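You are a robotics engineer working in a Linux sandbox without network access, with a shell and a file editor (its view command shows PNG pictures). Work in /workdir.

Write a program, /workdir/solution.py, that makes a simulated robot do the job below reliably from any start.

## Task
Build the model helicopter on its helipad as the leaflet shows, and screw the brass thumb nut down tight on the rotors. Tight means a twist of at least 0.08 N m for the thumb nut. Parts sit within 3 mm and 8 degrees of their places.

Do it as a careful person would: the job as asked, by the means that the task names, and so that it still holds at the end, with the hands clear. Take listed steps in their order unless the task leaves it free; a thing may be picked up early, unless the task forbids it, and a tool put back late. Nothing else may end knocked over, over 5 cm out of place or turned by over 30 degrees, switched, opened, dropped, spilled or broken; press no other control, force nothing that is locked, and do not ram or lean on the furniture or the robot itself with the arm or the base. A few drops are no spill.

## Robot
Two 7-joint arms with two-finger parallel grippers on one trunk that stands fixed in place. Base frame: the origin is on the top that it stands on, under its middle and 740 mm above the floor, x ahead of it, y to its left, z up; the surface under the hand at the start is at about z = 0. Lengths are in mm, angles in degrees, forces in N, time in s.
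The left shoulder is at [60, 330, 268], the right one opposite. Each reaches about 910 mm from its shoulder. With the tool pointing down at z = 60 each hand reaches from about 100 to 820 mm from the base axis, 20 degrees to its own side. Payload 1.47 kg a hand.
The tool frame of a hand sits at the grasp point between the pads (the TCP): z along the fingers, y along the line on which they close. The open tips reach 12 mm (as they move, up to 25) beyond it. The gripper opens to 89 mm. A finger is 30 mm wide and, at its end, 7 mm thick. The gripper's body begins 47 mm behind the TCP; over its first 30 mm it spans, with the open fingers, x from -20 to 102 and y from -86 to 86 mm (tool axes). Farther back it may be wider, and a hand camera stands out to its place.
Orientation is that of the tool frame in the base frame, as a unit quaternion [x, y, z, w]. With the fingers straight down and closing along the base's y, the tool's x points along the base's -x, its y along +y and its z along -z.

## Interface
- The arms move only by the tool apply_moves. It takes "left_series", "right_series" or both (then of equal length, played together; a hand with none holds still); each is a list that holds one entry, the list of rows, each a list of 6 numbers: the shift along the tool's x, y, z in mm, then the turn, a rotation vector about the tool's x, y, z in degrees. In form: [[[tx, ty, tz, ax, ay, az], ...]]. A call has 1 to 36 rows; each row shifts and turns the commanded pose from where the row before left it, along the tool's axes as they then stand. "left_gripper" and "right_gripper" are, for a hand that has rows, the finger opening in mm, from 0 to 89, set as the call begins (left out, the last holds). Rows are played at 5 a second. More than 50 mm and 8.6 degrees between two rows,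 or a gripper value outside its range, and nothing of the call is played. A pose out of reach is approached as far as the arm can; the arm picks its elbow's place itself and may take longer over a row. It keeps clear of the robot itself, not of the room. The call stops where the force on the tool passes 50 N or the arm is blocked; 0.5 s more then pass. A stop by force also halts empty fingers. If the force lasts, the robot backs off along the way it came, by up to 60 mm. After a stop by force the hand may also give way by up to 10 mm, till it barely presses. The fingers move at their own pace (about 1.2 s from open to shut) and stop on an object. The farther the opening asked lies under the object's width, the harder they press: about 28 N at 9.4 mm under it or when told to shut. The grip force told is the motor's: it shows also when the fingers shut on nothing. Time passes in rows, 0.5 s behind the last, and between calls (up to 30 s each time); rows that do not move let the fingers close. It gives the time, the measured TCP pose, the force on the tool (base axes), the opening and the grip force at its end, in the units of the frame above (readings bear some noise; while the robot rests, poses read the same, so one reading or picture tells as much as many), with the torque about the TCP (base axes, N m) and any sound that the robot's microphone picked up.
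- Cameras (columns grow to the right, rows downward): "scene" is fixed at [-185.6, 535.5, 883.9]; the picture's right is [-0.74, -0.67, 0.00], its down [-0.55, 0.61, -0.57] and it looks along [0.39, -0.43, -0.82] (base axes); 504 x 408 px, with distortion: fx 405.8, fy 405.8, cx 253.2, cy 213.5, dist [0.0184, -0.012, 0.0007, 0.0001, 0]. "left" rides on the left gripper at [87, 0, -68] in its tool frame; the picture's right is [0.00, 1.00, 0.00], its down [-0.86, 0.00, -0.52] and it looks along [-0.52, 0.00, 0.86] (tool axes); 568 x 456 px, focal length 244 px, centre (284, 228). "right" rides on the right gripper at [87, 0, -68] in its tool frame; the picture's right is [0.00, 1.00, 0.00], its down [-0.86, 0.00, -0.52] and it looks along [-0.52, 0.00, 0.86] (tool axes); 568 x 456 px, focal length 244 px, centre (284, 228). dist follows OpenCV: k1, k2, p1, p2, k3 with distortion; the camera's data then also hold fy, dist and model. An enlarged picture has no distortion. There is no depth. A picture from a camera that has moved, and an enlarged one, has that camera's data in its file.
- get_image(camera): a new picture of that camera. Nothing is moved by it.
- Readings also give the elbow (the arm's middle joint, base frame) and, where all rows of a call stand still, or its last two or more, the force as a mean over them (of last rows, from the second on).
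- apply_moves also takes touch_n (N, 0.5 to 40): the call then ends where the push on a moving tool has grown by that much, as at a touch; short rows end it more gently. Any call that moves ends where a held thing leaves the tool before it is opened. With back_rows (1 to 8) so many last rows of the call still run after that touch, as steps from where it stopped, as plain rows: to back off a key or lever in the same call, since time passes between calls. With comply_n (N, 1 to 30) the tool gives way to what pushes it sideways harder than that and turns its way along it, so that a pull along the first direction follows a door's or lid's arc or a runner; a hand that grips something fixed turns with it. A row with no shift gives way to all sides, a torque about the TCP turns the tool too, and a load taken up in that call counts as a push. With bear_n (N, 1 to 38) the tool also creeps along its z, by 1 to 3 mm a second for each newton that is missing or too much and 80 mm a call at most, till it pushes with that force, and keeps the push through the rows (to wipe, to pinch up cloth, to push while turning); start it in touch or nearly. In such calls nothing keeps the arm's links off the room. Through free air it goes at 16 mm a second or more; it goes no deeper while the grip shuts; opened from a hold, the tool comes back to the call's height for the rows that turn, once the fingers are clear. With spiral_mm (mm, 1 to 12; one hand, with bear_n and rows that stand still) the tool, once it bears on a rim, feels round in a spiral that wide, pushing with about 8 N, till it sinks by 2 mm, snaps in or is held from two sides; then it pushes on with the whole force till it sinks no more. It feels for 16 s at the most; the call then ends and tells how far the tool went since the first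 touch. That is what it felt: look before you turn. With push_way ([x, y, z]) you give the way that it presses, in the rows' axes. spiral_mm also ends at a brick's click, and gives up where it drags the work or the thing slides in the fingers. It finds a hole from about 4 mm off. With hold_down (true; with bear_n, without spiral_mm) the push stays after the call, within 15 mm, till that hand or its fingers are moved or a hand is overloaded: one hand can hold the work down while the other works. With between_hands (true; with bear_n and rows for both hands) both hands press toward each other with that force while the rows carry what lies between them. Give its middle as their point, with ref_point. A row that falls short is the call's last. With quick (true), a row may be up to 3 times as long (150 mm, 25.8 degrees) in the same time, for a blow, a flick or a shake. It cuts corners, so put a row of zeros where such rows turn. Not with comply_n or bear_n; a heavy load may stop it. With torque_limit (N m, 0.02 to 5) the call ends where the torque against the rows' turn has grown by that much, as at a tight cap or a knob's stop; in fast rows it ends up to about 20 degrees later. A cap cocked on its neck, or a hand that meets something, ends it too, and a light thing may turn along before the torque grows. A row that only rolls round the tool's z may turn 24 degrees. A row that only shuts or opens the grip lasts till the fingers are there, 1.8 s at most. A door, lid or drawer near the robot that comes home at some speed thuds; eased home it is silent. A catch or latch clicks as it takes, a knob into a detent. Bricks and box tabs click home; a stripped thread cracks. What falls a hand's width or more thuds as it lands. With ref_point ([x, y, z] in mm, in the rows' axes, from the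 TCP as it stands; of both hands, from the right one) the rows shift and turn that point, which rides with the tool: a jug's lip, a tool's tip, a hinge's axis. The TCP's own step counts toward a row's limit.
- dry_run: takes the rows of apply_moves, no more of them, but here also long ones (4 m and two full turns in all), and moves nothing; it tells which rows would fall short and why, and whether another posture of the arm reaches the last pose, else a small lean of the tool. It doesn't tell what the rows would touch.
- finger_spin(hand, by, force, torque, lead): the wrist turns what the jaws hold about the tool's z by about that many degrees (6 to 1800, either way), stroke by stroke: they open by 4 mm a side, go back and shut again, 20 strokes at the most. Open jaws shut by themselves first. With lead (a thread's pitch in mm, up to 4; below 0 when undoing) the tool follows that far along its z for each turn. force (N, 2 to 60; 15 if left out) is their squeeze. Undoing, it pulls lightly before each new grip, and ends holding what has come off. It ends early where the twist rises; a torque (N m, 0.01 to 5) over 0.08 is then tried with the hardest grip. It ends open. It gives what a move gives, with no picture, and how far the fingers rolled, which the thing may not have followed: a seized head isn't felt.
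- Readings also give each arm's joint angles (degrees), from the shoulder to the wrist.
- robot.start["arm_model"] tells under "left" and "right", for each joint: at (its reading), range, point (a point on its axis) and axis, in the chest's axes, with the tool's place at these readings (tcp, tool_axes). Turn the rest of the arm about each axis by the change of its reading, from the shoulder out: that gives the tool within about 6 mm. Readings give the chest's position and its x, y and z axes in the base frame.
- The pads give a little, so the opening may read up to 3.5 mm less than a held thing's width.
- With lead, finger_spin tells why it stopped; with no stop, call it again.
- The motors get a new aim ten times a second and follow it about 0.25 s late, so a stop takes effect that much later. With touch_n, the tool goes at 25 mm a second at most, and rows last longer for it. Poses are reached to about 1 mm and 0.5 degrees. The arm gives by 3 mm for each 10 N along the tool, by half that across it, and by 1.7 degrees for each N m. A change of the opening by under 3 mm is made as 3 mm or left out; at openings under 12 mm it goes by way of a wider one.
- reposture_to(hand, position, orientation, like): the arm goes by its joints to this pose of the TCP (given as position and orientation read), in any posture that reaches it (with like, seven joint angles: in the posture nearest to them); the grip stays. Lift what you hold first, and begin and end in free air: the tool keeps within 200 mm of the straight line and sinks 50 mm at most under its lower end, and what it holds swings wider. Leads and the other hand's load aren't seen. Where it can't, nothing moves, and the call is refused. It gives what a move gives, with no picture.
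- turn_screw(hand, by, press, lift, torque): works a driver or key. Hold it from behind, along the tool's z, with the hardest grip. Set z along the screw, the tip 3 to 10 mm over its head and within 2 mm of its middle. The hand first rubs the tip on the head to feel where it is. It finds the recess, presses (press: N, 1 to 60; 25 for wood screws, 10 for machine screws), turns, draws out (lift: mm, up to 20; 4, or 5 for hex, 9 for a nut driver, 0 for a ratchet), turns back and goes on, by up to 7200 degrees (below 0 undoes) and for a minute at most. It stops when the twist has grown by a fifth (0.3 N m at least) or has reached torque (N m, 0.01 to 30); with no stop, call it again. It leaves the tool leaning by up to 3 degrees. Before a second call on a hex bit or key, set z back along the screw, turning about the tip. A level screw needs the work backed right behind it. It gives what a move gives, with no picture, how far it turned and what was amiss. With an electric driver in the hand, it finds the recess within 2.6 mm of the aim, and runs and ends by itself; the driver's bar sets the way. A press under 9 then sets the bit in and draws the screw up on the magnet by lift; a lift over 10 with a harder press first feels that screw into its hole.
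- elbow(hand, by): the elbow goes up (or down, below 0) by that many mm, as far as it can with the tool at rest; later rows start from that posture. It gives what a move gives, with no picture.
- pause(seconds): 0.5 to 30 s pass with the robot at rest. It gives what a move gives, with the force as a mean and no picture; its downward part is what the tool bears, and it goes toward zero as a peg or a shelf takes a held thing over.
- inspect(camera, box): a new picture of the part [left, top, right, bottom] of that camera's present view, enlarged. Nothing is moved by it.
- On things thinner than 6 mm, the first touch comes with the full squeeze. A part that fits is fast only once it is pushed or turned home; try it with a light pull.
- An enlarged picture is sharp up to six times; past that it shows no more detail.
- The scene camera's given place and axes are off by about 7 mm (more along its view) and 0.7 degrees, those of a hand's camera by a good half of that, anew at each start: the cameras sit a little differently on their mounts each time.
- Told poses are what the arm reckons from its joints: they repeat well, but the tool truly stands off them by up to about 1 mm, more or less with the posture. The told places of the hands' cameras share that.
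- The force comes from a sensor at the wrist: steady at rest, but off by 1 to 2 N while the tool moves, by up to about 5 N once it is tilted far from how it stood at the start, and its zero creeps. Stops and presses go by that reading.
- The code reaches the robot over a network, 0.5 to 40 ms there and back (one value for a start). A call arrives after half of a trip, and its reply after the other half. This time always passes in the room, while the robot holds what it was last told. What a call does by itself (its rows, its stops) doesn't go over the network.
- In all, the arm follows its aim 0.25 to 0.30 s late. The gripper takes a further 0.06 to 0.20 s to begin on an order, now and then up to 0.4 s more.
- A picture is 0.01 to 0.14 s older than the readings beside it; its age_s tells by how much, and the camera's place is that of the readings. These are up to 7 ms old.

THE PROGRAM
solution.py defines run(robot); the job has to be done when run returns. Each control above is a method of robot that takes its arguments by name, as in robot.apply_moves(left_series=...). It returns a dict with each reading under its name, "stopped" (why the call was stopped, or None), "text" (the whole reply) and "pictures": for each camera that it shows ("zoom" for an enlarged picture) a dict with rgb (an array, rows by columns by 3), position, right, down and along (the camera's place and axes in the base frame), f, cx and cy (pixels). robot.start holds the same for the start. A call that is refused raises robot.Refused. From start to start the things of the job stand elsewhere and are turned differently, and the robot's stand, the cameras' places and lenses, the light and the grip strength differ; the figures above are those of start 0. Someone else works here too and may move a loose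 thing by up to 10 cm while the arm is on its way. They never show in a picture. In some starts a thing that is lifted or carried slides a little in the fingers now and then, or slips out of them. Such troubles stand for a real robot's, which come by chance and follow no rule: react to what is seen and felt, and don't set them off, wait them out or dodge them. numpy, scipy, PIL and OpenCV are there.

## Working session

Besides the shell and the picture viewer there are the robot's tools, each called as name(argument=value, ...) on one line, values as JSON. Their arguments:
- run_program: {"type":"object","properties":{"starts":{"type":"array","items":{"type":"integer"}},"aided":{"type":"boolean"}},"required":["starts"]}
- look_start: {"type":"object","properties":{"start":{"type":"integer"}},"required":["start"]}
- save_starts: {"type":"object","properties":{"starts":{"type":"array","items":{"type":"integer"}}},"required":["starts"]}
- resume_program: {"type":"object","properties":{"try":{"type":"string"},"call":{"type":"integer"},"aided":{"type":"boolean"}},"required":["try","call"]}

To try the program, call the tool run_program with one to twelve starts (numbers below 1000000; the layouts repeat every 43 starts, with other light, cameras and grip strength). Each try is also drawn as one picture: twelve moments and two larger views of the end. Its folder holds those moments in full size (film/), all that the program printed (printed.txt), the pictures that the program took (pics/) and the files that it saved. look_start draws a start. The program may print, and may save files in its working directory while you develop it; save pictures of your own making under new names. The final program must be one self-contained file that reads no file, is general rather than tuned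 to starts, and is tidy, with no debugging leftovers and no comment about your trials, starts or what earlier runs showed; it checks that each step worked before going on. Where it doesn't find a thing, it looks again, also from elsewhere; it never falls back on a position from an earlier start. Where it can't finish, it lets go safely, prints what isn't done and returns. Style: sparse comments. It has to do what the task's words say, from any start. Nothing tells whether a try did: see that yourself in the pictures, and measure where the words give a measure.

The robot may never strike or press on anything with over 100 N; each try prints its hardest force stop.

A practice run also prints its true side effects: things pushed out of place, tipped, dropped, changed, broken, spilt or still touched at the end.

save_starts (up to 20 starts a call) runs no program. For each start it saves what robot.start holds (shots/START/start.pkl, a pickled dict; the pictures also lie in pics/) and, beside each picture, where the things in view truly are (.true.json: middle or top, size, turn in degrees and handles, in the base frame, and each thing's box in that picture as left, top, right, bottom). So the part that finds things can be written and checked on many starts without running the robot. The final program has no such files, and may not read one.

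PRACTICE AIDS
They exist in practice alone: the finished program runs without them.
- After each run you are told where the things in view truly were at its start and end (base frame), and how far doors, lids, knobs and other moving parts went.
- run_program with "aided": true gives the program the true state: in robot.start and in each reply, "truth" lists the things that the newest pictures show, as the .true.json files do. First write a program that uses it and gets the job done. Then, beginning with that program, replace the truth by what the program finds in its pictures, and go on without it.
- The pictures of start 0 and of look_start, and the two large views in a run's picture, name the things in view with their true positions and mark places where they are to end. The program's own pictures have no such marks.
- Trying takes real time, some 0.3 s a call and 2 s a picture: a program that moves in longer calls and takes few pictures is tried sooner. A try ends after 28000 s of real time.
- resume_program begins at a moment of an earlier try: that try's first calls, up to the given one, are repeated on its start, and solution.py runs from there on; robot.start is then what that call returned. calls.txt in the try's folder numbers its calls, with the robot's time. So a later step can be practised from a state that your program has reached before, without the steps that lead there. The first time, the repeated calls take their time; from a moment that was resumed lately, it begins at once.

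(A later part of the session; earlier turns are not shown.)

```bash
cd /workdir; cat build.py; cat src/a_geom.py src/b_models.py
```

```text
import sys,re
out=[]
for f in [a for a in sys.argv[1:] if a[0]!='-']:
    s=open(f).read()
    s=re.sub(r'^from [a-z]_\w+ import \*\n','',s,flags=re.M)
    s=re.sub(r'^.*#DEV\n','',s,flags=re.M) if '--final' in sys.argv else s
    out.append(s.strip('\n')+'\n')
open('/workdir/solution.py','w').write('\n\n'.join(out))
import collections
import contextlib
import functools
import itertools

import cv2
import numpy as np
from scipy.sparse.csgraph import dijkstra
from scipy.spatial import ConvexHull
from scipy.spatial.transform import Rotation

X, Y, Z = np.eye(3)


def unit(v):
    return v / np.maximum(np.linalg.norm(v, axis=-1, keepdims=True), 1e-12)


def rot(axis, degrees=1.0):
    return Rotation.from_rotvec(np.radians(degrees) * np.asarray(axis, float)).as_matrix()


def rotvec(R):
    return np.degrees(Rotation.from_matrix(R[:3, :3]).as_rotvec())


def pose(p=(0, 0, 0), R=np.eye(3)):
    T = np.eye(4)
    T[:3, :3], T[:3, 3] = R, p
    return T


def inv(T):
    return pose(-T[:3, :3].T @ T[:3, 3], T[:3, :3].T)


def apply(T, pts):
    return np.asarray(pts, float) @ T[:3, :3].T + T[:3, 3]


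def shifted(T, by):
    return pose(T[:3, 3] + by, T[:3, :3])


def angle(a, b):
    return np.degrees(np.arccos(np.clip(np.dot(unit(a), unit(b)), -1, 1)))


def swing(a, b):
    """The smallest rotation that takes direction a to direction b."""
    axis = np.cross(a, b)
    if np.linalg.norm(axis) < 1e-9:
        axis = np.cross(a, X if abs(a[0]) < 0.9 else Y)
    return rot(unit(axis), angle(a, b))


class Solid:
    """A convex body lofted between two rings of points."""

    def __init__(self, a, b, colour):
        a, b = np.array(a, float), np.array(b, float)
        n = len(a)
        self.points, self.colour = np.vstack([a, b]), colour
        self.faces = [a, b] + [np.array([a[i], a[(i + 1) % n], b[(i + 1) % n], b[i]]) for i in range(n)]
        middles = np.array([f.mean(0) for f in self.faces])
        normals = unit(np.array([np.cross(f - m, np.roll(f, -1, 0) - m).sum(0) for f, m in zip(self.faces, middles)]))
        normals *= np.sign(np.sum(normals * (middles - self.points.mean(0)), 1))[:, None]
        self.normals, self.offsets = normals, np.sum(normals * middles, 1)
        self.edges = []
        for i in range(n):
            j, side = (i + 1) % n, normals[2 + i]
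            self.edges += [(a[i], a[j], normals[0], side, 0), (b[i], b[j], normals[1], side, 0),
                           (a[j], b[j], side, normals[2 + j], 0)]


def level(outline, z):
    return [(x, y, z) for x, y in outline]


def prism(outline, z0, z1, colour, top=None):
    return Solid(level(outline, z0), level(outline if top is None else top, z1), colour)


def mirrored(half):
    return list(half) + [(x, -y) for x, y in half[::-1]]


def circle(x, y, r, n=24, phase=0):
    return [(x + r * np.cos(a), y + r * np.sin(a)) for a in (np.arange(n) + phase) * 2 * np.pi / n]


def rect(x0, x1, y0, y1):
    return [(x0, y0), (x1, y0), (x1, y1), (x0, y1)]


def chamfered(x0, x1, y, cx, cy):
    return mirrored([(x0, cy - y), (x0 + cx, -y), (x1 - cx, -y), (x1, cy - y)])


def marking(ring, normal, bright):
    """Edges of a painted shape or hole; bright is +1 if its inside is the lighter side, -1 if the darker."""
    ring, normal = np.array(ring, float), np.array(normal, float)
    if np.cross(ring - ring.mean(0), np.roll(ring, -1, 0) - ring.mean(0)).sum(0) @ normal < 0:
        ring = ring[::-1]
    return [(p, q, normal, normal, bright) for p, q in zip(ring, np.roll(ring, -1, 0))]


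class Shape:
    """Convex solids with points sampled along their edges."""

    def __init__(self, solids, markings=(), step=1.5):
        self.solids, self.markings = solids, markings
        self.points = np.vstack([s.points for s in solids])
        self.normals = np.vstack([s.normals for s in solids])
        self.offsets = np.concatenate([s.offsets for s in solids])
        self.first = np.cumsum([0] + [len(s.offsets) for s in solids[:-1]])
        self.low, self.high = self.points.min(0), self.points.max(0)
        self.middle, self.radius = (self.low + self.high) / 2, np.linalg.norm(self.high - self.low) / 2
        edges = [e for s in solids for e in s.edges] + list(markings)
        p, q, n1, n2, bright = (np.array(c) for c in zip(*edges))
        count = np.maximum(1, np.round(np.linalg.norm(q - p, axis=1) / step)).astype(int)
        k = np.repeat(np.arange(len(p)), count)
        t = np.concatenate([(np.arange(c) + 0.5) / c for c in count])
        at = p[k] + (q - p)[k] * t[:, None]
        painted = k >= len(edges) - len(markings)
        beside = unit(np.cross(unit(n1 + n2)[k], (q - p)[k]))
        buried = (self.distance(at + 0.12 * unit(n1 + n2)[k] + 0.2 * beside) < 0) & \
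                 (self.distance(at + 0.12 * unit(n1 + n2)[k] - 0.2 * beside) < 0)
        flush = np.zeros(len(k), bool)
        for n in (n1[k], n2[k]):
            onward = unit(np.cross(n, (q - p)[k]))
            flat = [(self.distance(at + s * onward - 0.1 * n) < 0) & (self.distance(at + s * onward + 0.1 * n) > 0)
                    for s in (0.5, -0.5)]
            flush |= flat[0] & flat[1]
        keep = painted | ~(buried | flush)
        k, self.at = k[keep], at[keep]
        self.tangent, self.n1, self.n2, self.bright = unit(q - p)[k], n1[k], n2[k], bright[k]
        self.d1, self.d2 = np.sum(self.at * self.n1, 1), np.sum(self.at * self.n2, 1)
        self.sharp = painted[keep] | (np.sum(self.n1 * self.n2, 1) < 0.9)
        self.probes = np.vstack([self.points, self.at[np.unique(np.round(self.at / 3), axis=0, return_index=True)[1]]])

    def skin(self):
        """Points spread over the surface, with their normals and colours."""
        triangles = [(f[0], f[i], f[i + 1], n, s.colour) for s in self.solids
                     for f, n in zip(s.faces, s.normals) for i in range(1, len(f) - 1)]
        a, b, c, normals, colours = (np.array(column) for column in zip(*triangles))
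        area = np.cumsum(np.linalg.norm(np.cross(b - a, c - a), axis=1))
        k = np.searchsorted(area, (np.arange(240) + 0.5) / 240 * area[-1])
        w = np.random.default_rng(0).dirichlet((1, 1, 1), len(k))
        pts = a[k] * w[:, :1] + b[k] * w[:, 1:2] + c[k] * w[:, 2:] + 0.5 * normals[k]
        free = self.distance(pts) > 0
        return pts[free], normals[k][free], colours[k][free]

    def distance(self, pts):
        """A lower bound of each point's distance from the shape; negative inside."""
        return np.maximum.reduceat(pts @ self.normals.T - self.offsets, self.first, axis=1).min(1)

    def least_distance(self, pts, enough):
        near = pts[np.maximum(self.low - pts, pts - self.high).max(1) < enough]
        return min(enough, self.distance(near).min()) if len(near) else enough

    def hides(self, pts, eye, grow=-0.15):
        """Whether the shape lies between each point and the eye."""
        gap = self.offsets + grow - pts @ self.normals.T
        rate = (eye - pts) @ self.normals.T
        t = gap / np.where(np.abs(rate) < 1e-9, 1e-9, rate)
        enter = np.maximum.reduceat(np.where(rate <= -1e-9, t, 0), self.first, axis=1)
        leave = np.minimum.reduceat(np.where(rate > -1e-9, t, 1), self.first, axis=1)
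        return (np.maximum(enter, 0) < np.minimum(leave, 1)).any(1)

    def seen_edges(self, eye, most=2000):
        """Indices of the edge points in sight from the eye, and which of them lie on an outline."""
        f1, f2 = self.n1 @ eye > self.d1, self.n2 @ eye > self.d2
        k = np.flatnonzero((f1 != f2) | (f1 & self.sharp))
        k = k[::len(k) // most + 1]
        k = k[~self.hides(self.at[k], eye)]
        return k, (f1 != f2)[k]


def joined(placed):
    """One shape made of (shape, offset) pairs."""
    return Shape([Solid(*np.split(s.points + at, 2), s.colour) for shape, at in placed for s in shape.solids],
                 [(p + at, q + at, *rest) for shape, at in placed for p, q, *rest in shape.markings], 2)


def gap(shape, T, others, enough=30):
    """The least distance from a shape at a pose to other (shape, pose) pairs, as far as it is under enough."""
    for other, P in others:
        if np.linalg.norm(apply(P, other.middle) - apply(T, shape.middle)) < shape.radius + other.radius + enough:
            between = inv(P) @ T
            enough = other.least_distance(apply(between, shape.probes), enough)
            enough = shape.least_distance(apply(inv(between), other.probes), enough)
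    return enough
from a_geom import *

# Parts are modelled upright, nose toward +x, with their underside at z = 0.


def pin(x, y, z0, z1, colour="wood", tip=1.8):
    return [prism(circle(x, y, 3, 16), z0, z1 - 1.5, colour),
            prism(circle(x, y, 3, 16), z1 - 1.5, z1, colour, circle(x, y, tip, 16))]


def holes(spots, z, up):
    return [e for x, y in spots for e in marking(level(circle(x, y, 3.2), z), Z * up, -1)]


def side_panels(y, boxes, bright):
    return [e for s in (-1, 1) for box in boxes
            for e in marking([(x, s * y, z) for x, z in rect(*box)], Y * s, bright)]


def bar(section, x0, x1, colour):
    return Solid([(x0, y, z) for y, z in section], [(x1, y, z) for y, z in section], colour)


def helipad_shape():
    solids = [prism(rect(-135, 135, -55, 55), 0, 18, "slate"), prism(circle(-78, 0, 5), 18, 57, "wood")]
    paint = [(rect(-131.5, 131.5, -51.4, 51.4), 1), (rect(-129.9, 129.9, -49.9, 49.9), -1),
             (circle(52.3, 0, 49.8, 64), 1), (circle(52.3, 0, 46, 64), -1), ([(108.3, -18), (126, 0), (108.3, 18)], 1)]
    return Shape(solids + pin(33, 0, 18, 42) + pin(67, 0, 18, 42),
                 [e for ring, bright in paint for e in marking(level(ring, 18.2), Z, bright)], 3)


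def gear_shape():
    solids = [prism(chamfered(-27, 27, 12.8, 3.5, 3), 7, 15, "dark")]
    skid = [(y + np.sign(y), z + np.sign(z)) for y, z in circle(0, 0, 2, 20, 0.5)]
    for s in (-1, 1):
        solids.append(bar([(25 * s + y, 3 + z) for y, z in skid], -41.6, 41.6, "dark"))
        leg = [(14 * s, 15), (27 * s, 5.5), (23 * s, 4), (12 * s, 11)]
        solids += [bar(leg, x - 3, x + 3, "dark") for x in (-20, 20)]
    spots = [(-17, 0), (17, 0)]
    return Shape(solids, holes(spots, 15, 1) + holes(spots, 7, -1))


def cabin_shape():
    solids = [prism(rect(-35, 29, -22, 22), 0, 42, "grey"),
              prism(mirrored([(29, -22), (55, -18), (65, -8)]), 0, 16, "grey"),
              prism(mirrored([(-65, -12), (-35, -21.8)]), 0, 24, "grey")]
    solids += pin(-3, 0, 42, 110, "brass", 2) + pin(-23, 0, 42, 51) + pin(44, -8, 16, 25) + pin(44, 8, 16, 25)
    solids += pin(-58, 0, 24, 33) + pin(-45, 0, 24, 33)
    panels = side_panels(22, [(-27, -9, 24, 37), (1, 19, 24, 37), (-34, 28, 10, 17)], 0)
    return Shape(solids, panels + holes([(-20, 0), (14, 0)], 0, -1))


def boom_shape():
    solids = [prism(mirrored([(-66, -7), (36, -11), (66, -11)]), 0, 15, "grey"),
              prism(rect(-36, -18, -24, 24), 9.5, 12.5, "orange")]
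    return Shape(solids + pin(-58, 0, 15, 24) + pin(-45, 0, 15, 24), holes([(44, 0), (57, 0)], 0, -1))


def canopy_shape():
    base, top = mirrored([(-17, -21), (7, -17.5), (17, -8)]), mirrored([(-17, -17.5), (-7, -15), (-2, -7.5)])
    return Shape([prism(base, 0, 12, "blue"), prism(base, 12, 25, "blue", top)], holes([(-3, -8), (-3, 8)], 0, -1), 1)


def fin_shape():
    outline = [(-11, 12), (17, 12), (-3, 33), (-17, 33)]
    blade = Solid([(x, -3, z) for x, z in outline], [(x, 3, z) for x, z in outline], "red")
    return Shape([prism(chamfered(-11, 17, 7, 2, 2), 0, 12, "red"), blade], holes([(-3.5, 0), (9.5, 0)], 0, -1), 1)


def cowl_shape():
    spots = [(-16, 0), (4, 0)]
    return Shape([prism(mirrored([(-26, -12), (-18, -17), (18, -17), (26, -9)]), 0, 16, "white")],
                 holes(spots, 16, 1) + holes(spots, 0, -1) + side_panels(17, [(-12, 10, 5, 11)], -1), 1)


def rotor_shape():
    solids = [prism(circle(0, 0, 11), 0, 14, "grey")]
    for x0, x1, colour in (-104, -88, "yellow"), (-88, 88, "dark"), (88, 104, "yellow"):
        solids.append(prism(rect(x0, x1, -6.4, 6.4), 8, 11, colour))
    tips = [e for x0 in (-104, 88) for z, up in ((11, 1), (8, -1))
            for e in marking(level(rect(x0, x0 + 16, -6.4, 6.4), z), Z * up, 1)[1 if x0 < 0 else 3::4]]
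    return Shape(solids, holes([(0, 0)], 14, 1) + holes([(0, 0)], 0, -1) + tips)


def spacer_shape():
    rim, face = circle(0, 0, 8), circle(0, 0, 7.5)
    return Shape([prism(face, 0, 0.5, "steel", rim), prism(rim, 0.5, 11.5, "steel"), prism(rim, 11.5, 12, "steel", face)],
                 holes([(0, 0)], 12, 1) + holes([(0, 0)], 0, -1), 1)


def nut_shape():
    return Shape([prism(circle(0, 0, 13), 4, 13, "brass"), prism(circle(0, 0, 7), 0, 4, "brass")],
                 holes([(0, 0)], 13, 1) + holes([(0, 0)], 0, -1), 1)


def leaflet_shape():
    """A tent of card; the origin lies at the middle of its printed face's lower edge."""
    outline = [(0, 0), (193, 0), (135, 265)]
    return Shape([Solid([(x, -210, z) for x, z in outline], [(x, 210, z) for x, z in outline], "white")], step=6)


def board_shape():
    strips = [prism(rect(82, 108, y - 4, y + 4), 8, 11, "wood") for y in (215, 300)]
    return Shape([prism(rect(-140, 140, -380, 380), 0, 8, "green")] + strips, step=3)


TABLE = Shape([prism(rect(-300, 1200, -1200, 1200), -400, 0, "wood")], step=1000), np.eye(4)
TRUNK = Shape([prism(circle(0, 0, 51, 16), 0, 90, "grey"), prism(rect(-300, 0, -55, 55), 0, 130, "dark"),
               prism(rect(0, 74.5, -25.5, 25.5), 89, 109, "dark"), prism(rect(-200, -50, -60, 60), 700, 950, "dark"),
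               prism(rect(-45, 20, -25, 25), 109, 700, "dark", rect(-190, -130, -25, 25))], step=10), np.eye(4)
PLINTH = Shape([prism(circle(0, 0, 84), 0, 122, "grey"), prism(circle(0, 0, 64), 122, 290, "grey")], step=12)
SHAPES = {"board": board_shape(), "leaflet": leaflet_shape(),
          "helipad": helipad_shape(), "gear": gear_shape(), "cabin": cabin_shape(), "boom": boom_shape(),
          "canopy": canopy_shape(), "fin": fin_shape(), "cowl": cowl_shape(), "rotor": rotor_shape(),
          "spacer": spacer_shape(), "nut": nut_shape()}


def fingertip(opening):
    """How far the tips reach beyond the TCP: the fingers swing on 55 mm links."""
    return np.sqrt(55 ** 2 - (opening / 2 - 9) ** 2) - 30


@functools.lru_cache(maxsize=None)
def hand_shape(opening, without=None):
    tip, y = fingertip(opening), opening / 2
    swung = np.arccos((y - 9) / 55) - np.radians(29.7)
    elbow = 35 + 56.5 * np.cos(swung), -91 + 56.5 * np.sin(swung)
    link = np.array([(y + 7, tip - 41), (y + 19, tip - 41), (y + 35, tip - 55), elbow, (52, -95), (20, -77)])
    solids = [prism(rect(-20, 20, -52, 52), -77, -47, "hand"), prism(rect(-43, 43, -64, 64), -160, -77, "hand"),
              prism(rect(68, 102, -24, 24), -98, -55, "camera")]
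    for s in (-1, 1):
        solids += [prism(rect(-15, 15, s * y, s * (y + 7)), tip - 48, tip, "finger"),
                   prism(rect(-13, 13, s * (y + 7), s * (y + 17)), tip - 48, tip - 11, "hand",
                         rect(-13, 13, s * (y + 7), s * (y + 13.5))),
                   prism(rect(-17, 17, s * 10, s * 32), -77, tip - 42, "hand", rect(-17, 17, s * (y + 1), s * (y + 19))),
                   bar(link[ConvexHull(link).vertices] * (s, 1), -10, 10, "hand")]
    return Shape([s for s in solids if s.colour != without], step=6)
```

```bash
cd /workdir; cat src/c_vision.py src/d_arm.py
```

```text
from b_models import *

CAMERA = pose([87, 0, -68], rot(Y, -31.2) @ rot(Z, 90))
FOCAL, PICTURE = 244.3, np.array([568, 456])


class View:
    """A picture with its camera; blockers are (shape, pose) pairs of the robot that stand in it."""

    def __init__(self, picture, mount=np.eye(4), blockers=()):
        axes = np.c_[picture["right"], picture["down"], picture["along"]]
        self.told = pose(picture["position"], Rotation.from_matrix(axes).as_matrix())
        self.camera, self.blockers = self.told @ mount, list(blockers)
        self.f, self.centre = picture["f"], np.array([picture["cx"], picture["cy"]]) - 0.5
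        self.rgb = picture["rgb"]
        self.size = np.array(self.rgb.shape[1::-1])
        self.image = cv2.GaussianBlur(self.rgb.astype(np.float32), (0, 0), 0.9)

    @property
    def eye(self):
        return self.camera[:3, 3]

    def project(self, pts):
        q = apply(inv(self.camera), pts)
        return q[..., :2] / np.maximum(q[..., 2:], 1) * self.f + self.centre

    def rays(self, pixels):
        q = (np.asarray(pixels, float) - self.centre) / self.f
        return np.concatenate([q, np.ones_like(q[..., :1])], -1) @ self.camera[:3, :3].T

    def on_level(self, pixels, z):
        rays = self.rays(pixels)
        return self.eye + rays * ((z - self.eye[2]) / np.minimum(rays[..., 2:], -1e-3))

    def mm_per_pixel(self, pts):
        return np.maximum((pts - self.eye) @ self.camera[:3, 2], 1) / self.f

    def clear(self, pts, others=()):
        """Whether each point lies in the picture with nothing in front of it."""
        u = self.project(pts)
        ok = np.all((u > 4) & (u < self.size - 5), 1)
        for shape, T in self.blockers + list(others):
            k = np.flatnonzero(ok)
            eye, local = apply(inv(T), self.eye), apply(inv(T), pts[k])
            near = np.linalg.norm(np.cross(unit(local - eye), shape.middle - eye), axis=1) < shape.radius + 1
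            if near.any() and shape.distance(eye[None])[0] > 1:
                ok[k[near]] = ~shape.hides(local[near], eye, 0.3)
        return ok


def sample(image, pixels):
    pixels = pixels.astype(np.float32)
    return cv2.remap(image, pixels[..., 0], pixels[..., 1], cv2.INTER_LINEAR, borderMode=cv2.BORDER_REPLICATE)


class Edges:
    """The model edges that a view should show, each with the nearest strong edge found across it."""

    def __init__(self, view, shape, T, reach, others=()):
        k, outline = shape.seen_edges(apply(inv(T), view.eye))
        ok = view.clear(apply(T, shape.at[k]), others)
        k, self.outline = k[ok], outline[ok] | (shape.bright[k[ok]] != 0)
        self.view, self.local, self.count = view, shape.at[k], len(k)
        if not len(k):
            return
        pts = apply(T, self.local)
        u = view.project(pts)
        ahead = view.project(apply(T, self.local + 0.1 * shape.tangent[k])) - u
        along = unit(ahead)
        self.normal, self.scale = np.c_[along[:, 1], -along[:, 0]], view.mm_per_pixel(pts)
        self.length = np.minimum(np.linalg.norm(ahead, axis=1) * self.scale / 0.1, 1)
        span = float(np.clip(reach / np.median(self.scale), 2, 45))
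        step = max(0.5, span / 24)
        s = np.arange(-np.ceil(span / step) - 2, np.ceil(span / step) + 3) * step
        line = u[:, None] + self.normal[:, None] * s[:, None]
        profile = sum(sample(view.image, line + a * along[:, None]) for a in (-1.5, 0, 1.5)) / 3
        change = (profile[:, 2:] - profile[:, :-2]) / max(1, step)
        strength = np.linalg.norm(change, axis=2) / (profile.mean((1, 2))[:, None] + 20)
        strength[shape.bright[k][:, None] * change[..., :2].sum(2) < 0] = 0
        left, mid, right = strength[:, :-2], strength[:, 1:-1], strength[:, 2:]
        merit = np.where((mid > left) & (mid >= right) & (mid > 0.03), np.minimum(mid, 0.3) ** 0.7, 0)
        merit *= np.exp(-1.5 * (s[2:-2] / span) ** 2)
        best = np.arange(len(k)), merit.argmax(1)
        bend = np.minimum(left[best] - 2 * mid[best] + right[best], -1e-6)
        offset = s[2:-2][best[1]] + step * np.clip(0.5 * (left[best] - right[best]) / bend, -0.5, 0.5)
        self.found = u + self.normal * offset[:, None]
        self.weight = np.minimum(mid[best] / 0.1, 1) * (merit[best] > 0) * self.length

    def errors(self, T, offset=np.zeros(3)):
        """Distances in mm across the edges, and their gradients with respect to the points."""
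        pts = apply(T, self.local) - offset
        view = self.view
        u = view.project(pts)
        slope = np.c_[self.normal, -np.sum(self.normal * (u - view.centre), 1) / view.f] @ view.camera[:3, :3].T
        return np.sum((u - self.found) * self.normal, 1) * self.scale, slope, pts


class Fit:
    """The pose of a shape fitted to the edges in some views; support is the share of its edges that were met.

    spread gives how far the guess may be off (shift, then turn, along the given axes), play how far each camera may.
    With calibrate, the common error of the cameras' mount is fitted as well. Given matches are kept throughout.
    """

    def __init__(self, shape, guess, views, reaches, spread=(20,) * 6, axes=np.eye(3), others=(), play=0.4,
                 pivot=None, calibrate=False, matches=None):
        self.pose, self.mount, self.support, self.seen = guess, np.eye(4), 0.0, 0
        offsets, drift, pivot = np.zeros((len(views), 3)), np.zeros(6), shape.middle if pivot is None else pivot
        self.offsets, self.supports = offsets, []
        stiffness = 1 / np.r_[spread, np.repeat((4, 0.5) if calibrate else (1e-4, 1e-4), 3),
                              np.full(offsets.size, play if len(views) > 1 else 1e-4)] ** 2
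        for reach in reaches:
            T, middle = self.pose, apply(self.pose, pivot)
            self.edges = matches or [Edges(v, shape, shifted(T, -d), reach, others) for v, d in zip(views, offsets)]
            rows = [self.equations(e, i, middle, axes, offsets) for i, e in enumerate(self.edges) if e.count]
            if not rows:
                return
            J, error, weight, scale = (np.concatenate(c) for c in zip(*rows))
            gone = np.r_[(middle - apply(guess, pivot)) @ axes, rotvec(T[:3, :3] @ guess[:3, :3].T) @ axes,
                         drift, offsets.ravel()]
            x = np.zeros(len(gone))
            for narrowing in (1, 0.6, 0.4, 0.25, 0.18):
                w = weight / (1 + ((error + J @ x) / np.maximum(reach * narrowing, 0.6 * scale)) ** 2) ** 2
                x = np.linalg.solve(J.T @ (J * w[:, None]) + np.diag(stiffness), -J.T @ (error * w) - stiffness * gone)
            R = rot(axes @ x[3:6])
            self.pose = pose(middle + axes @ x[:3] - R @ middle, R) @ T
            offsets += x[12:].reshape(-1, 3)
            if calibrate:
                drift += x[6:12]
                self.mount = self.mount @ pose(x[6:9], rot(x[9:12]))
                for view in views:
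                    view.camera = view.camera @ pose(x[6:9], rot(x[9:12]))
        met = expected = 0
        for e, d in zip(self.edges, offsets):
            if e.count:
                share = np.where(e.outline, 1, 0.4)
                hit = np.sum(share * e.weight * np.exp(-(e.errors(self.pose, d)[0] / (0.3 + e.scale)) ** 2))
                met, expected = met + hit, expected + np.sum(share * e.length)
                self.supports.append(hit / np.sum(share * e.length))
        self.support, self.seen = met / expected, expected

    def equations(self, edges, index, middle, axes, offsets):
        error, slope, pts = edges.errors(self.pose, offsets[index])
        R, degree = edges.view.camera[:3, :3], np.radians(1)
        J = np.zeros((edges.count, 12 + offsets.size))
        J[:, :6] = np.c_[slope @ axes, degree * np.cross(pts - middle, slope) @ axes]
        J[:, 6:12] = -np.c_[slope @ R, degree * np.cross(pts - edges.view.eye, slope) @ R]
        J[:, 12 + 3 * index:15 + 3 * index] = -slope
        weight = edges.weight * min(1, 80 / edges.count) / (0.12 ** 2 + (0.5 * edges.scale) ** 2)
        return J, error, weight, edges.scale
from c_vision import *

DOWN = np.diag([-1.0, 1.0, -1.0])


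class Trouble(Exception):
    """A step did not work."""


class NoWay(Trouble):
    """An arm cannot get to where it should."""


class Arm:
    """One arm: its kinematics, its latest readings, its camera and its moves."""

    def __init__(self, robot, side, readings):
        self.robot, self.side, self.readings = robot, side, readings
        model = robot.start["arm_model"][side]
        chest = pose(readings["chest position"], np.array(readings["chest axes"]).T)
        self.zero, self.range = np.array(model["at"]), np.array(model["range"])
        self.pivots, self.axes = apply(chest, model["point"]), unit(np.array(model["axis"]) @ chest[:3, :3].T)
        self.tip = chest @ pose(model["tcp"], Rotation.from_matrix(np.array(model["tool_axes"]).T).as_matrix())
        self.base, self.sign = self.pivots[0], self.axes[0, 2]
        self.aim, self.mount, self.load, self.span = self.tool, np.eye(4), None, 0
        self.rest, self.still = np.array([25.0, -22, 0, 55, 0, 95, 0]), False

    def read(self, name):
        return np.array(self.readings[f"{self.side}_{name}"], float)

    @property
    def tool(self):
        return pose(self.read("position"), Rotation.from_quat(self.read("orientation")).as_matrix())

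    @property
    def joints(self):
        return self.read("joint angles")

    @property
    def width(self):
        return float(self.read("gripper_width"))

    @property
    def holding(self):
        return self.load is not None and self.width > self.span - min(4, self.span / 2)

    def forward(self, q):
        """The tool pose and each joint's pivot and axis."""
        turns = Rotation.from_rotvec(self.axes * np.radians(q - self.zero)[:, None]).as_matrix()
        R, t, pivots, axes = np.eye(3), np.zeros(3), [], []
        for turn, p, a in zip(turns, self.pivots, self.axes):
            pivots.append(R @ p + t)
            axes.append(R @ a)
            R = R @ turn
            t = pivots[-1] - R @ p
        return pose(t, R) @ self.tip, np.array(pivots), np.array(axes)

    def balls(self, q):
        """Rows of x, y, z, radius that cover the arm: 9 up to the elbow, 9 to the wrist, the rest for the hand."""
        T, (shoulder, _, upper, elbow, _, wrist, _), axes = self.forward(q)
        fore = axes[4] * np.sign(axes[4] @ (wrist - elbow))
        out = [(shoulder - Z * h, r) for h, r in ((255, 64), (180, 48), (100, 48))]
        out += [(shoulder + (upper - shoulder) * t + axes[1] * self.sign * o, r) for t, o, r in
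                ((0, -20, 54), (0, 85, 52), (0.25, 88, 50), (0.47, 80, 50), (0.5, 10, 52), (0.75, 0, 52))]
        out += [(elbow - axes[3] * self.sign * o, 48) for o in (0, 70)]
        out += [(wrist - fore * d - axes[j] * self.sign * o, r) for d, j, o, r in
                ((312, 3, 65, 48), (242, 3, 20, 48), (172, 3, 0, 45), (112, 5, 20, 45), (57, 5, 60, 38),
                 (0, 5, 65, 40), (0, 5, 0, 42))]
        out += [(apply(T, p), r) for p, r in (((0, 0, -255), 42), ((0, 0, -205), 42), ((0, 0, -155), 42),
                                              ((0, 0, -105), 45), ((0, 42, -60), 32), ((0, -42, -60), 32),
                                              ((0, 0, -5), 35), ((85, 0, -82), 26), ((60, 0, -125), 20))]
        return np.array([(*p, r) for p, r in out])

    def solve(self, T, seed, held=None):
        """Joint angles near the seed for a tool pose, one joint being held as it is, or None."""
        q, free = np.array(seed, float), [j for j in range(7) if j != held]
        for _ in range(20):
            now, pivots, axes = self.forward(q)
            error = np.r_[(T[:3, 3] - now[:3, 3]) / 300, np.radians(rotvec(T[:3, :3] @ now[:3, :3].T))]
            if np.abs(error).max() < 1e-3:
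                q = (q + 180) % 360 - 180
                within = np.all((q > self.range[:, 0] + 8) & (q < self.range[:, 1] - 8)) and 30 < q[3] < 169
                return q if within else None
            J = np.c_[np.cross(axes, now[:3, 3] - pivots) / 300, axes].T[:, free]
            step = np.degrees(J.T @ np.linalg.solve(J @ J.T + 3e-4 * np.eye(6), error))
            q[free] += step * min(1, 30 / np.abs(step[:-1]).max())
        return None

    def postures(self, T):
        """Elbow-up postures for a tool pose; those with the wrist flipped, which reach nearer, come last."""
        wrist = T[:3, 3] - 247 * T[:3, 2] - self.base
        bearing = self.sign * np.degrees(np.arctan2(wrist[1], wrist[0]))
        seeds = [(2, [0, -15, 0, 125, 0, 70]), (2, [-35, -15, 35, 125, 20, 70]), (2, [35, -15, -35, 125, -20, 70]),
                 (4, [-50, -15, 50, 140, -158, -40]), (4, [50, -15, -50, 140, 158, -40])]
        for held, seed in seeds if np.linalg.norm(wrist) < 720 else ():
            seed = np.r_[seed, 0] + np.eye(7)[0] * bearing
            twist = self.forward(seed)[0][:3, :3].T @ T[:3, :3]
            roll = np.degrees(np.arctan2(twist[1, 0] - twist[0, 1], twist[0, 0] + twist[1, 1]))
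            seed[6] = roll * np.sign(self.axes[6] @ self.tip[:3, 2])
            q = self.solve(T, seed, held)
            if q is not None and abs(q[2]) > 90:
                q[:3] = (q[0] % 360 - 180, -q[1], q[2] % 360 - 180)
            if q is not None and abs(q[0]) < 150 and self.forward(q)[1][3, 2] > 300:
                yield q

    def call(self, name, **arguments):
        try:
            reply = getattr(self.robot, name)(**arguments)
        except self.robot.Refused as refusal:
            raise NoWay(f"the {self.side} arm refuses: {refusal}") from refusal
        self.readings.update(reply)
        self.still = name == "pause"
        return reply

    def settle(self):
        if not self.still:
            self.call("pause", seconds=0.5)

    def rows(self, goal, step):
        start = self.aim
        shift, turn = goal[:3, 3] - start[:3, 3], rotvec(start[:3, :3].T @ goal[:3, :3])
        n = int(max(1, np.ceil(np.linalg.norm(shift) / step), np.ceil(np.linalg.norm(turn) / min(8, step))))
        return [np.r_[(start[:3, :3] @ rot(turn, i / n)).T @ shift / n, turn / n].tolist() for i in range(n)]

    def play(self, rows, opening=None, **options):
        if opening is not None:
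            options[f"{self.side}_gripper"] = float(np.clip(opening, 0, 89))
        return self.call("apply_moves", **{f"{self.side}_series": [rows]}, **options)

    def move(self, goal, step=30, **options):
        """Moves in a straight line; returns why it was stopped, or None."""
        rows = self.rows(goal, step)
        for i in range(0, len(rows), 36):
            stopped = self.play(rows[i:i + 36], **options)["stopped"]
            if stopped:
                self.aim = self.tool
                return stopped
        self.aim = goal
        return None

    def feel(self, way):
        """Bears lightly along a way and circles till what it holds slides on."""
        self.play([[0.0] * 6] * 3, bear_n=6, spiral_mm=2, push_way=(way @ self.tool[:3, :3]).tolist())
        self.aim = self.tool

    def falls_short(self, goals):
        """Whether the robot would refuse to go through these poses."""
        steps = [inv(a) @ b for a, b in zip([self.aim] + goals, goals)]
        reply = self.robot.dry_run(**{f"{self.side}_series": [[np.r_[T[:3, 3], rotvec(T)].tolist() for T in steps]]})
        if "would fall short" in reply["text"]: say("dry", reply["text"][:600])  #DEV
        return "would fall short" in reply["text"]

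    def grip(self, opening):
        self.play([[0.0] * 6], opening)

    def release(self, by):
        self.load = None
        self.grip(self.width + by)

    def swing(self, q, goal=None):
        """Turns the joints evenly to q, in shorter stretches where the robot refuses a long one."""
        start, done = self.joints, 0
        span = np.abs(q - start)[:6].max()
        step = 1 / np.ceil(span / 50 + 1e-6)
        while done < 0.999:
            share = min(1, done + step)
            like = start + (q - start) * share
            T = goal if share > 0.999 and goal is not None else self.forward(like)[0]
            try:
                reply = self.call("reposture_to", hand=self.side, position=T[:3, 3].tolist(), like=like.tolist(),
                                  orientation=Rotation.from_matrix(T[:3, :3]).as_quat().tolist())
            except NoWay:
                step /= 2
                if step * span < 4:
                    raise
                continue
            self.aim, done = self.tool if reply["stopped"] else T, share
            if reply["stopped"]:
                raise Trouble(f"the {self.side} arm was stopped: {reply['stopped']}")

    def picture(self, centre, half_width):
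        """An enlarged picture round a pixel."""
        half = PICTURE / PICTURE[0] * np.clip(half_width, PICTURE[0] / 12, PICTURE[0] / 2)
        centre = np.clip(centre, half, PICTURE - half)
        box = np.round(np.r_[centre - half, centre + half]).astype(int).tolist()
        self.settle()
        return self.robot.inspect(camera=self.side, box=box)["pictures"]["zoom"]

    def view(self, picture):
        """The camera is placed by the tool's reading, so that both agree in every posture."""
        axes = np.c_[picture["right"], picture["down"], picture["along"]]
        picture = dict(picture, position=self.tool[:3, 3] + axes @ CAMERA[:3, :3].T @ CAMERA[:3, 3])
        return View(picture, self.mount, [(hand_shape(round(self.width), "camera"), self.tool)])

    def look(self, pts, border=15):
        """An enlarged view of some points."""
        q = apply(inv(self.tool @ CAMERA @ self.mount), pts)
        q = q[q[:, 2] > 20]
        if not len(q):
            raise Trouble("nothing to see from here")
        u = np.clip(q[:, :2] / q[:, 2:] * FOCAL + PICTURE / 2, 0, PICTURE)
        half = (u.max(0) - u.min(0)) / 2 + border * FOCAL / q[:, 2].mean()
        return self.view(self.picture((u.max(0) + u.min(0)) / 2, np.max(half * PICTURE[0] / PICTURE)))

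    def panorama(self):
        """The part of the camera's field that the hand leaves free, enlarged tile by tile."""
        scale, size = 3, (3 * 568, 3 * 296)
        whole = dict(f=FOCAL * scale, cx=284 * scale, cy=228 * scale, rgb=np.zeros((*size[::-1], 3), np.uint8))
        for centre in itertools.product((95, 284, 473), (76, 222)):
            tile = self.picture(centre, 97)
            k = whole["f"] / tile["f"]
            M = np.array([[k, 0, whole["cx"] - 0.5 - k * (tile["cx"] - 0.5)],
                          [0, k, whole["cy"] - 0.5 - k * (tile["cy"] - 0.5)]])
            cv2.warpAffine(tile["rgb"], M, size, whole["rgb"], borderMode=cv2.BORDER_TRANSPARENT)
        return self.view({**tile, **whole})
```

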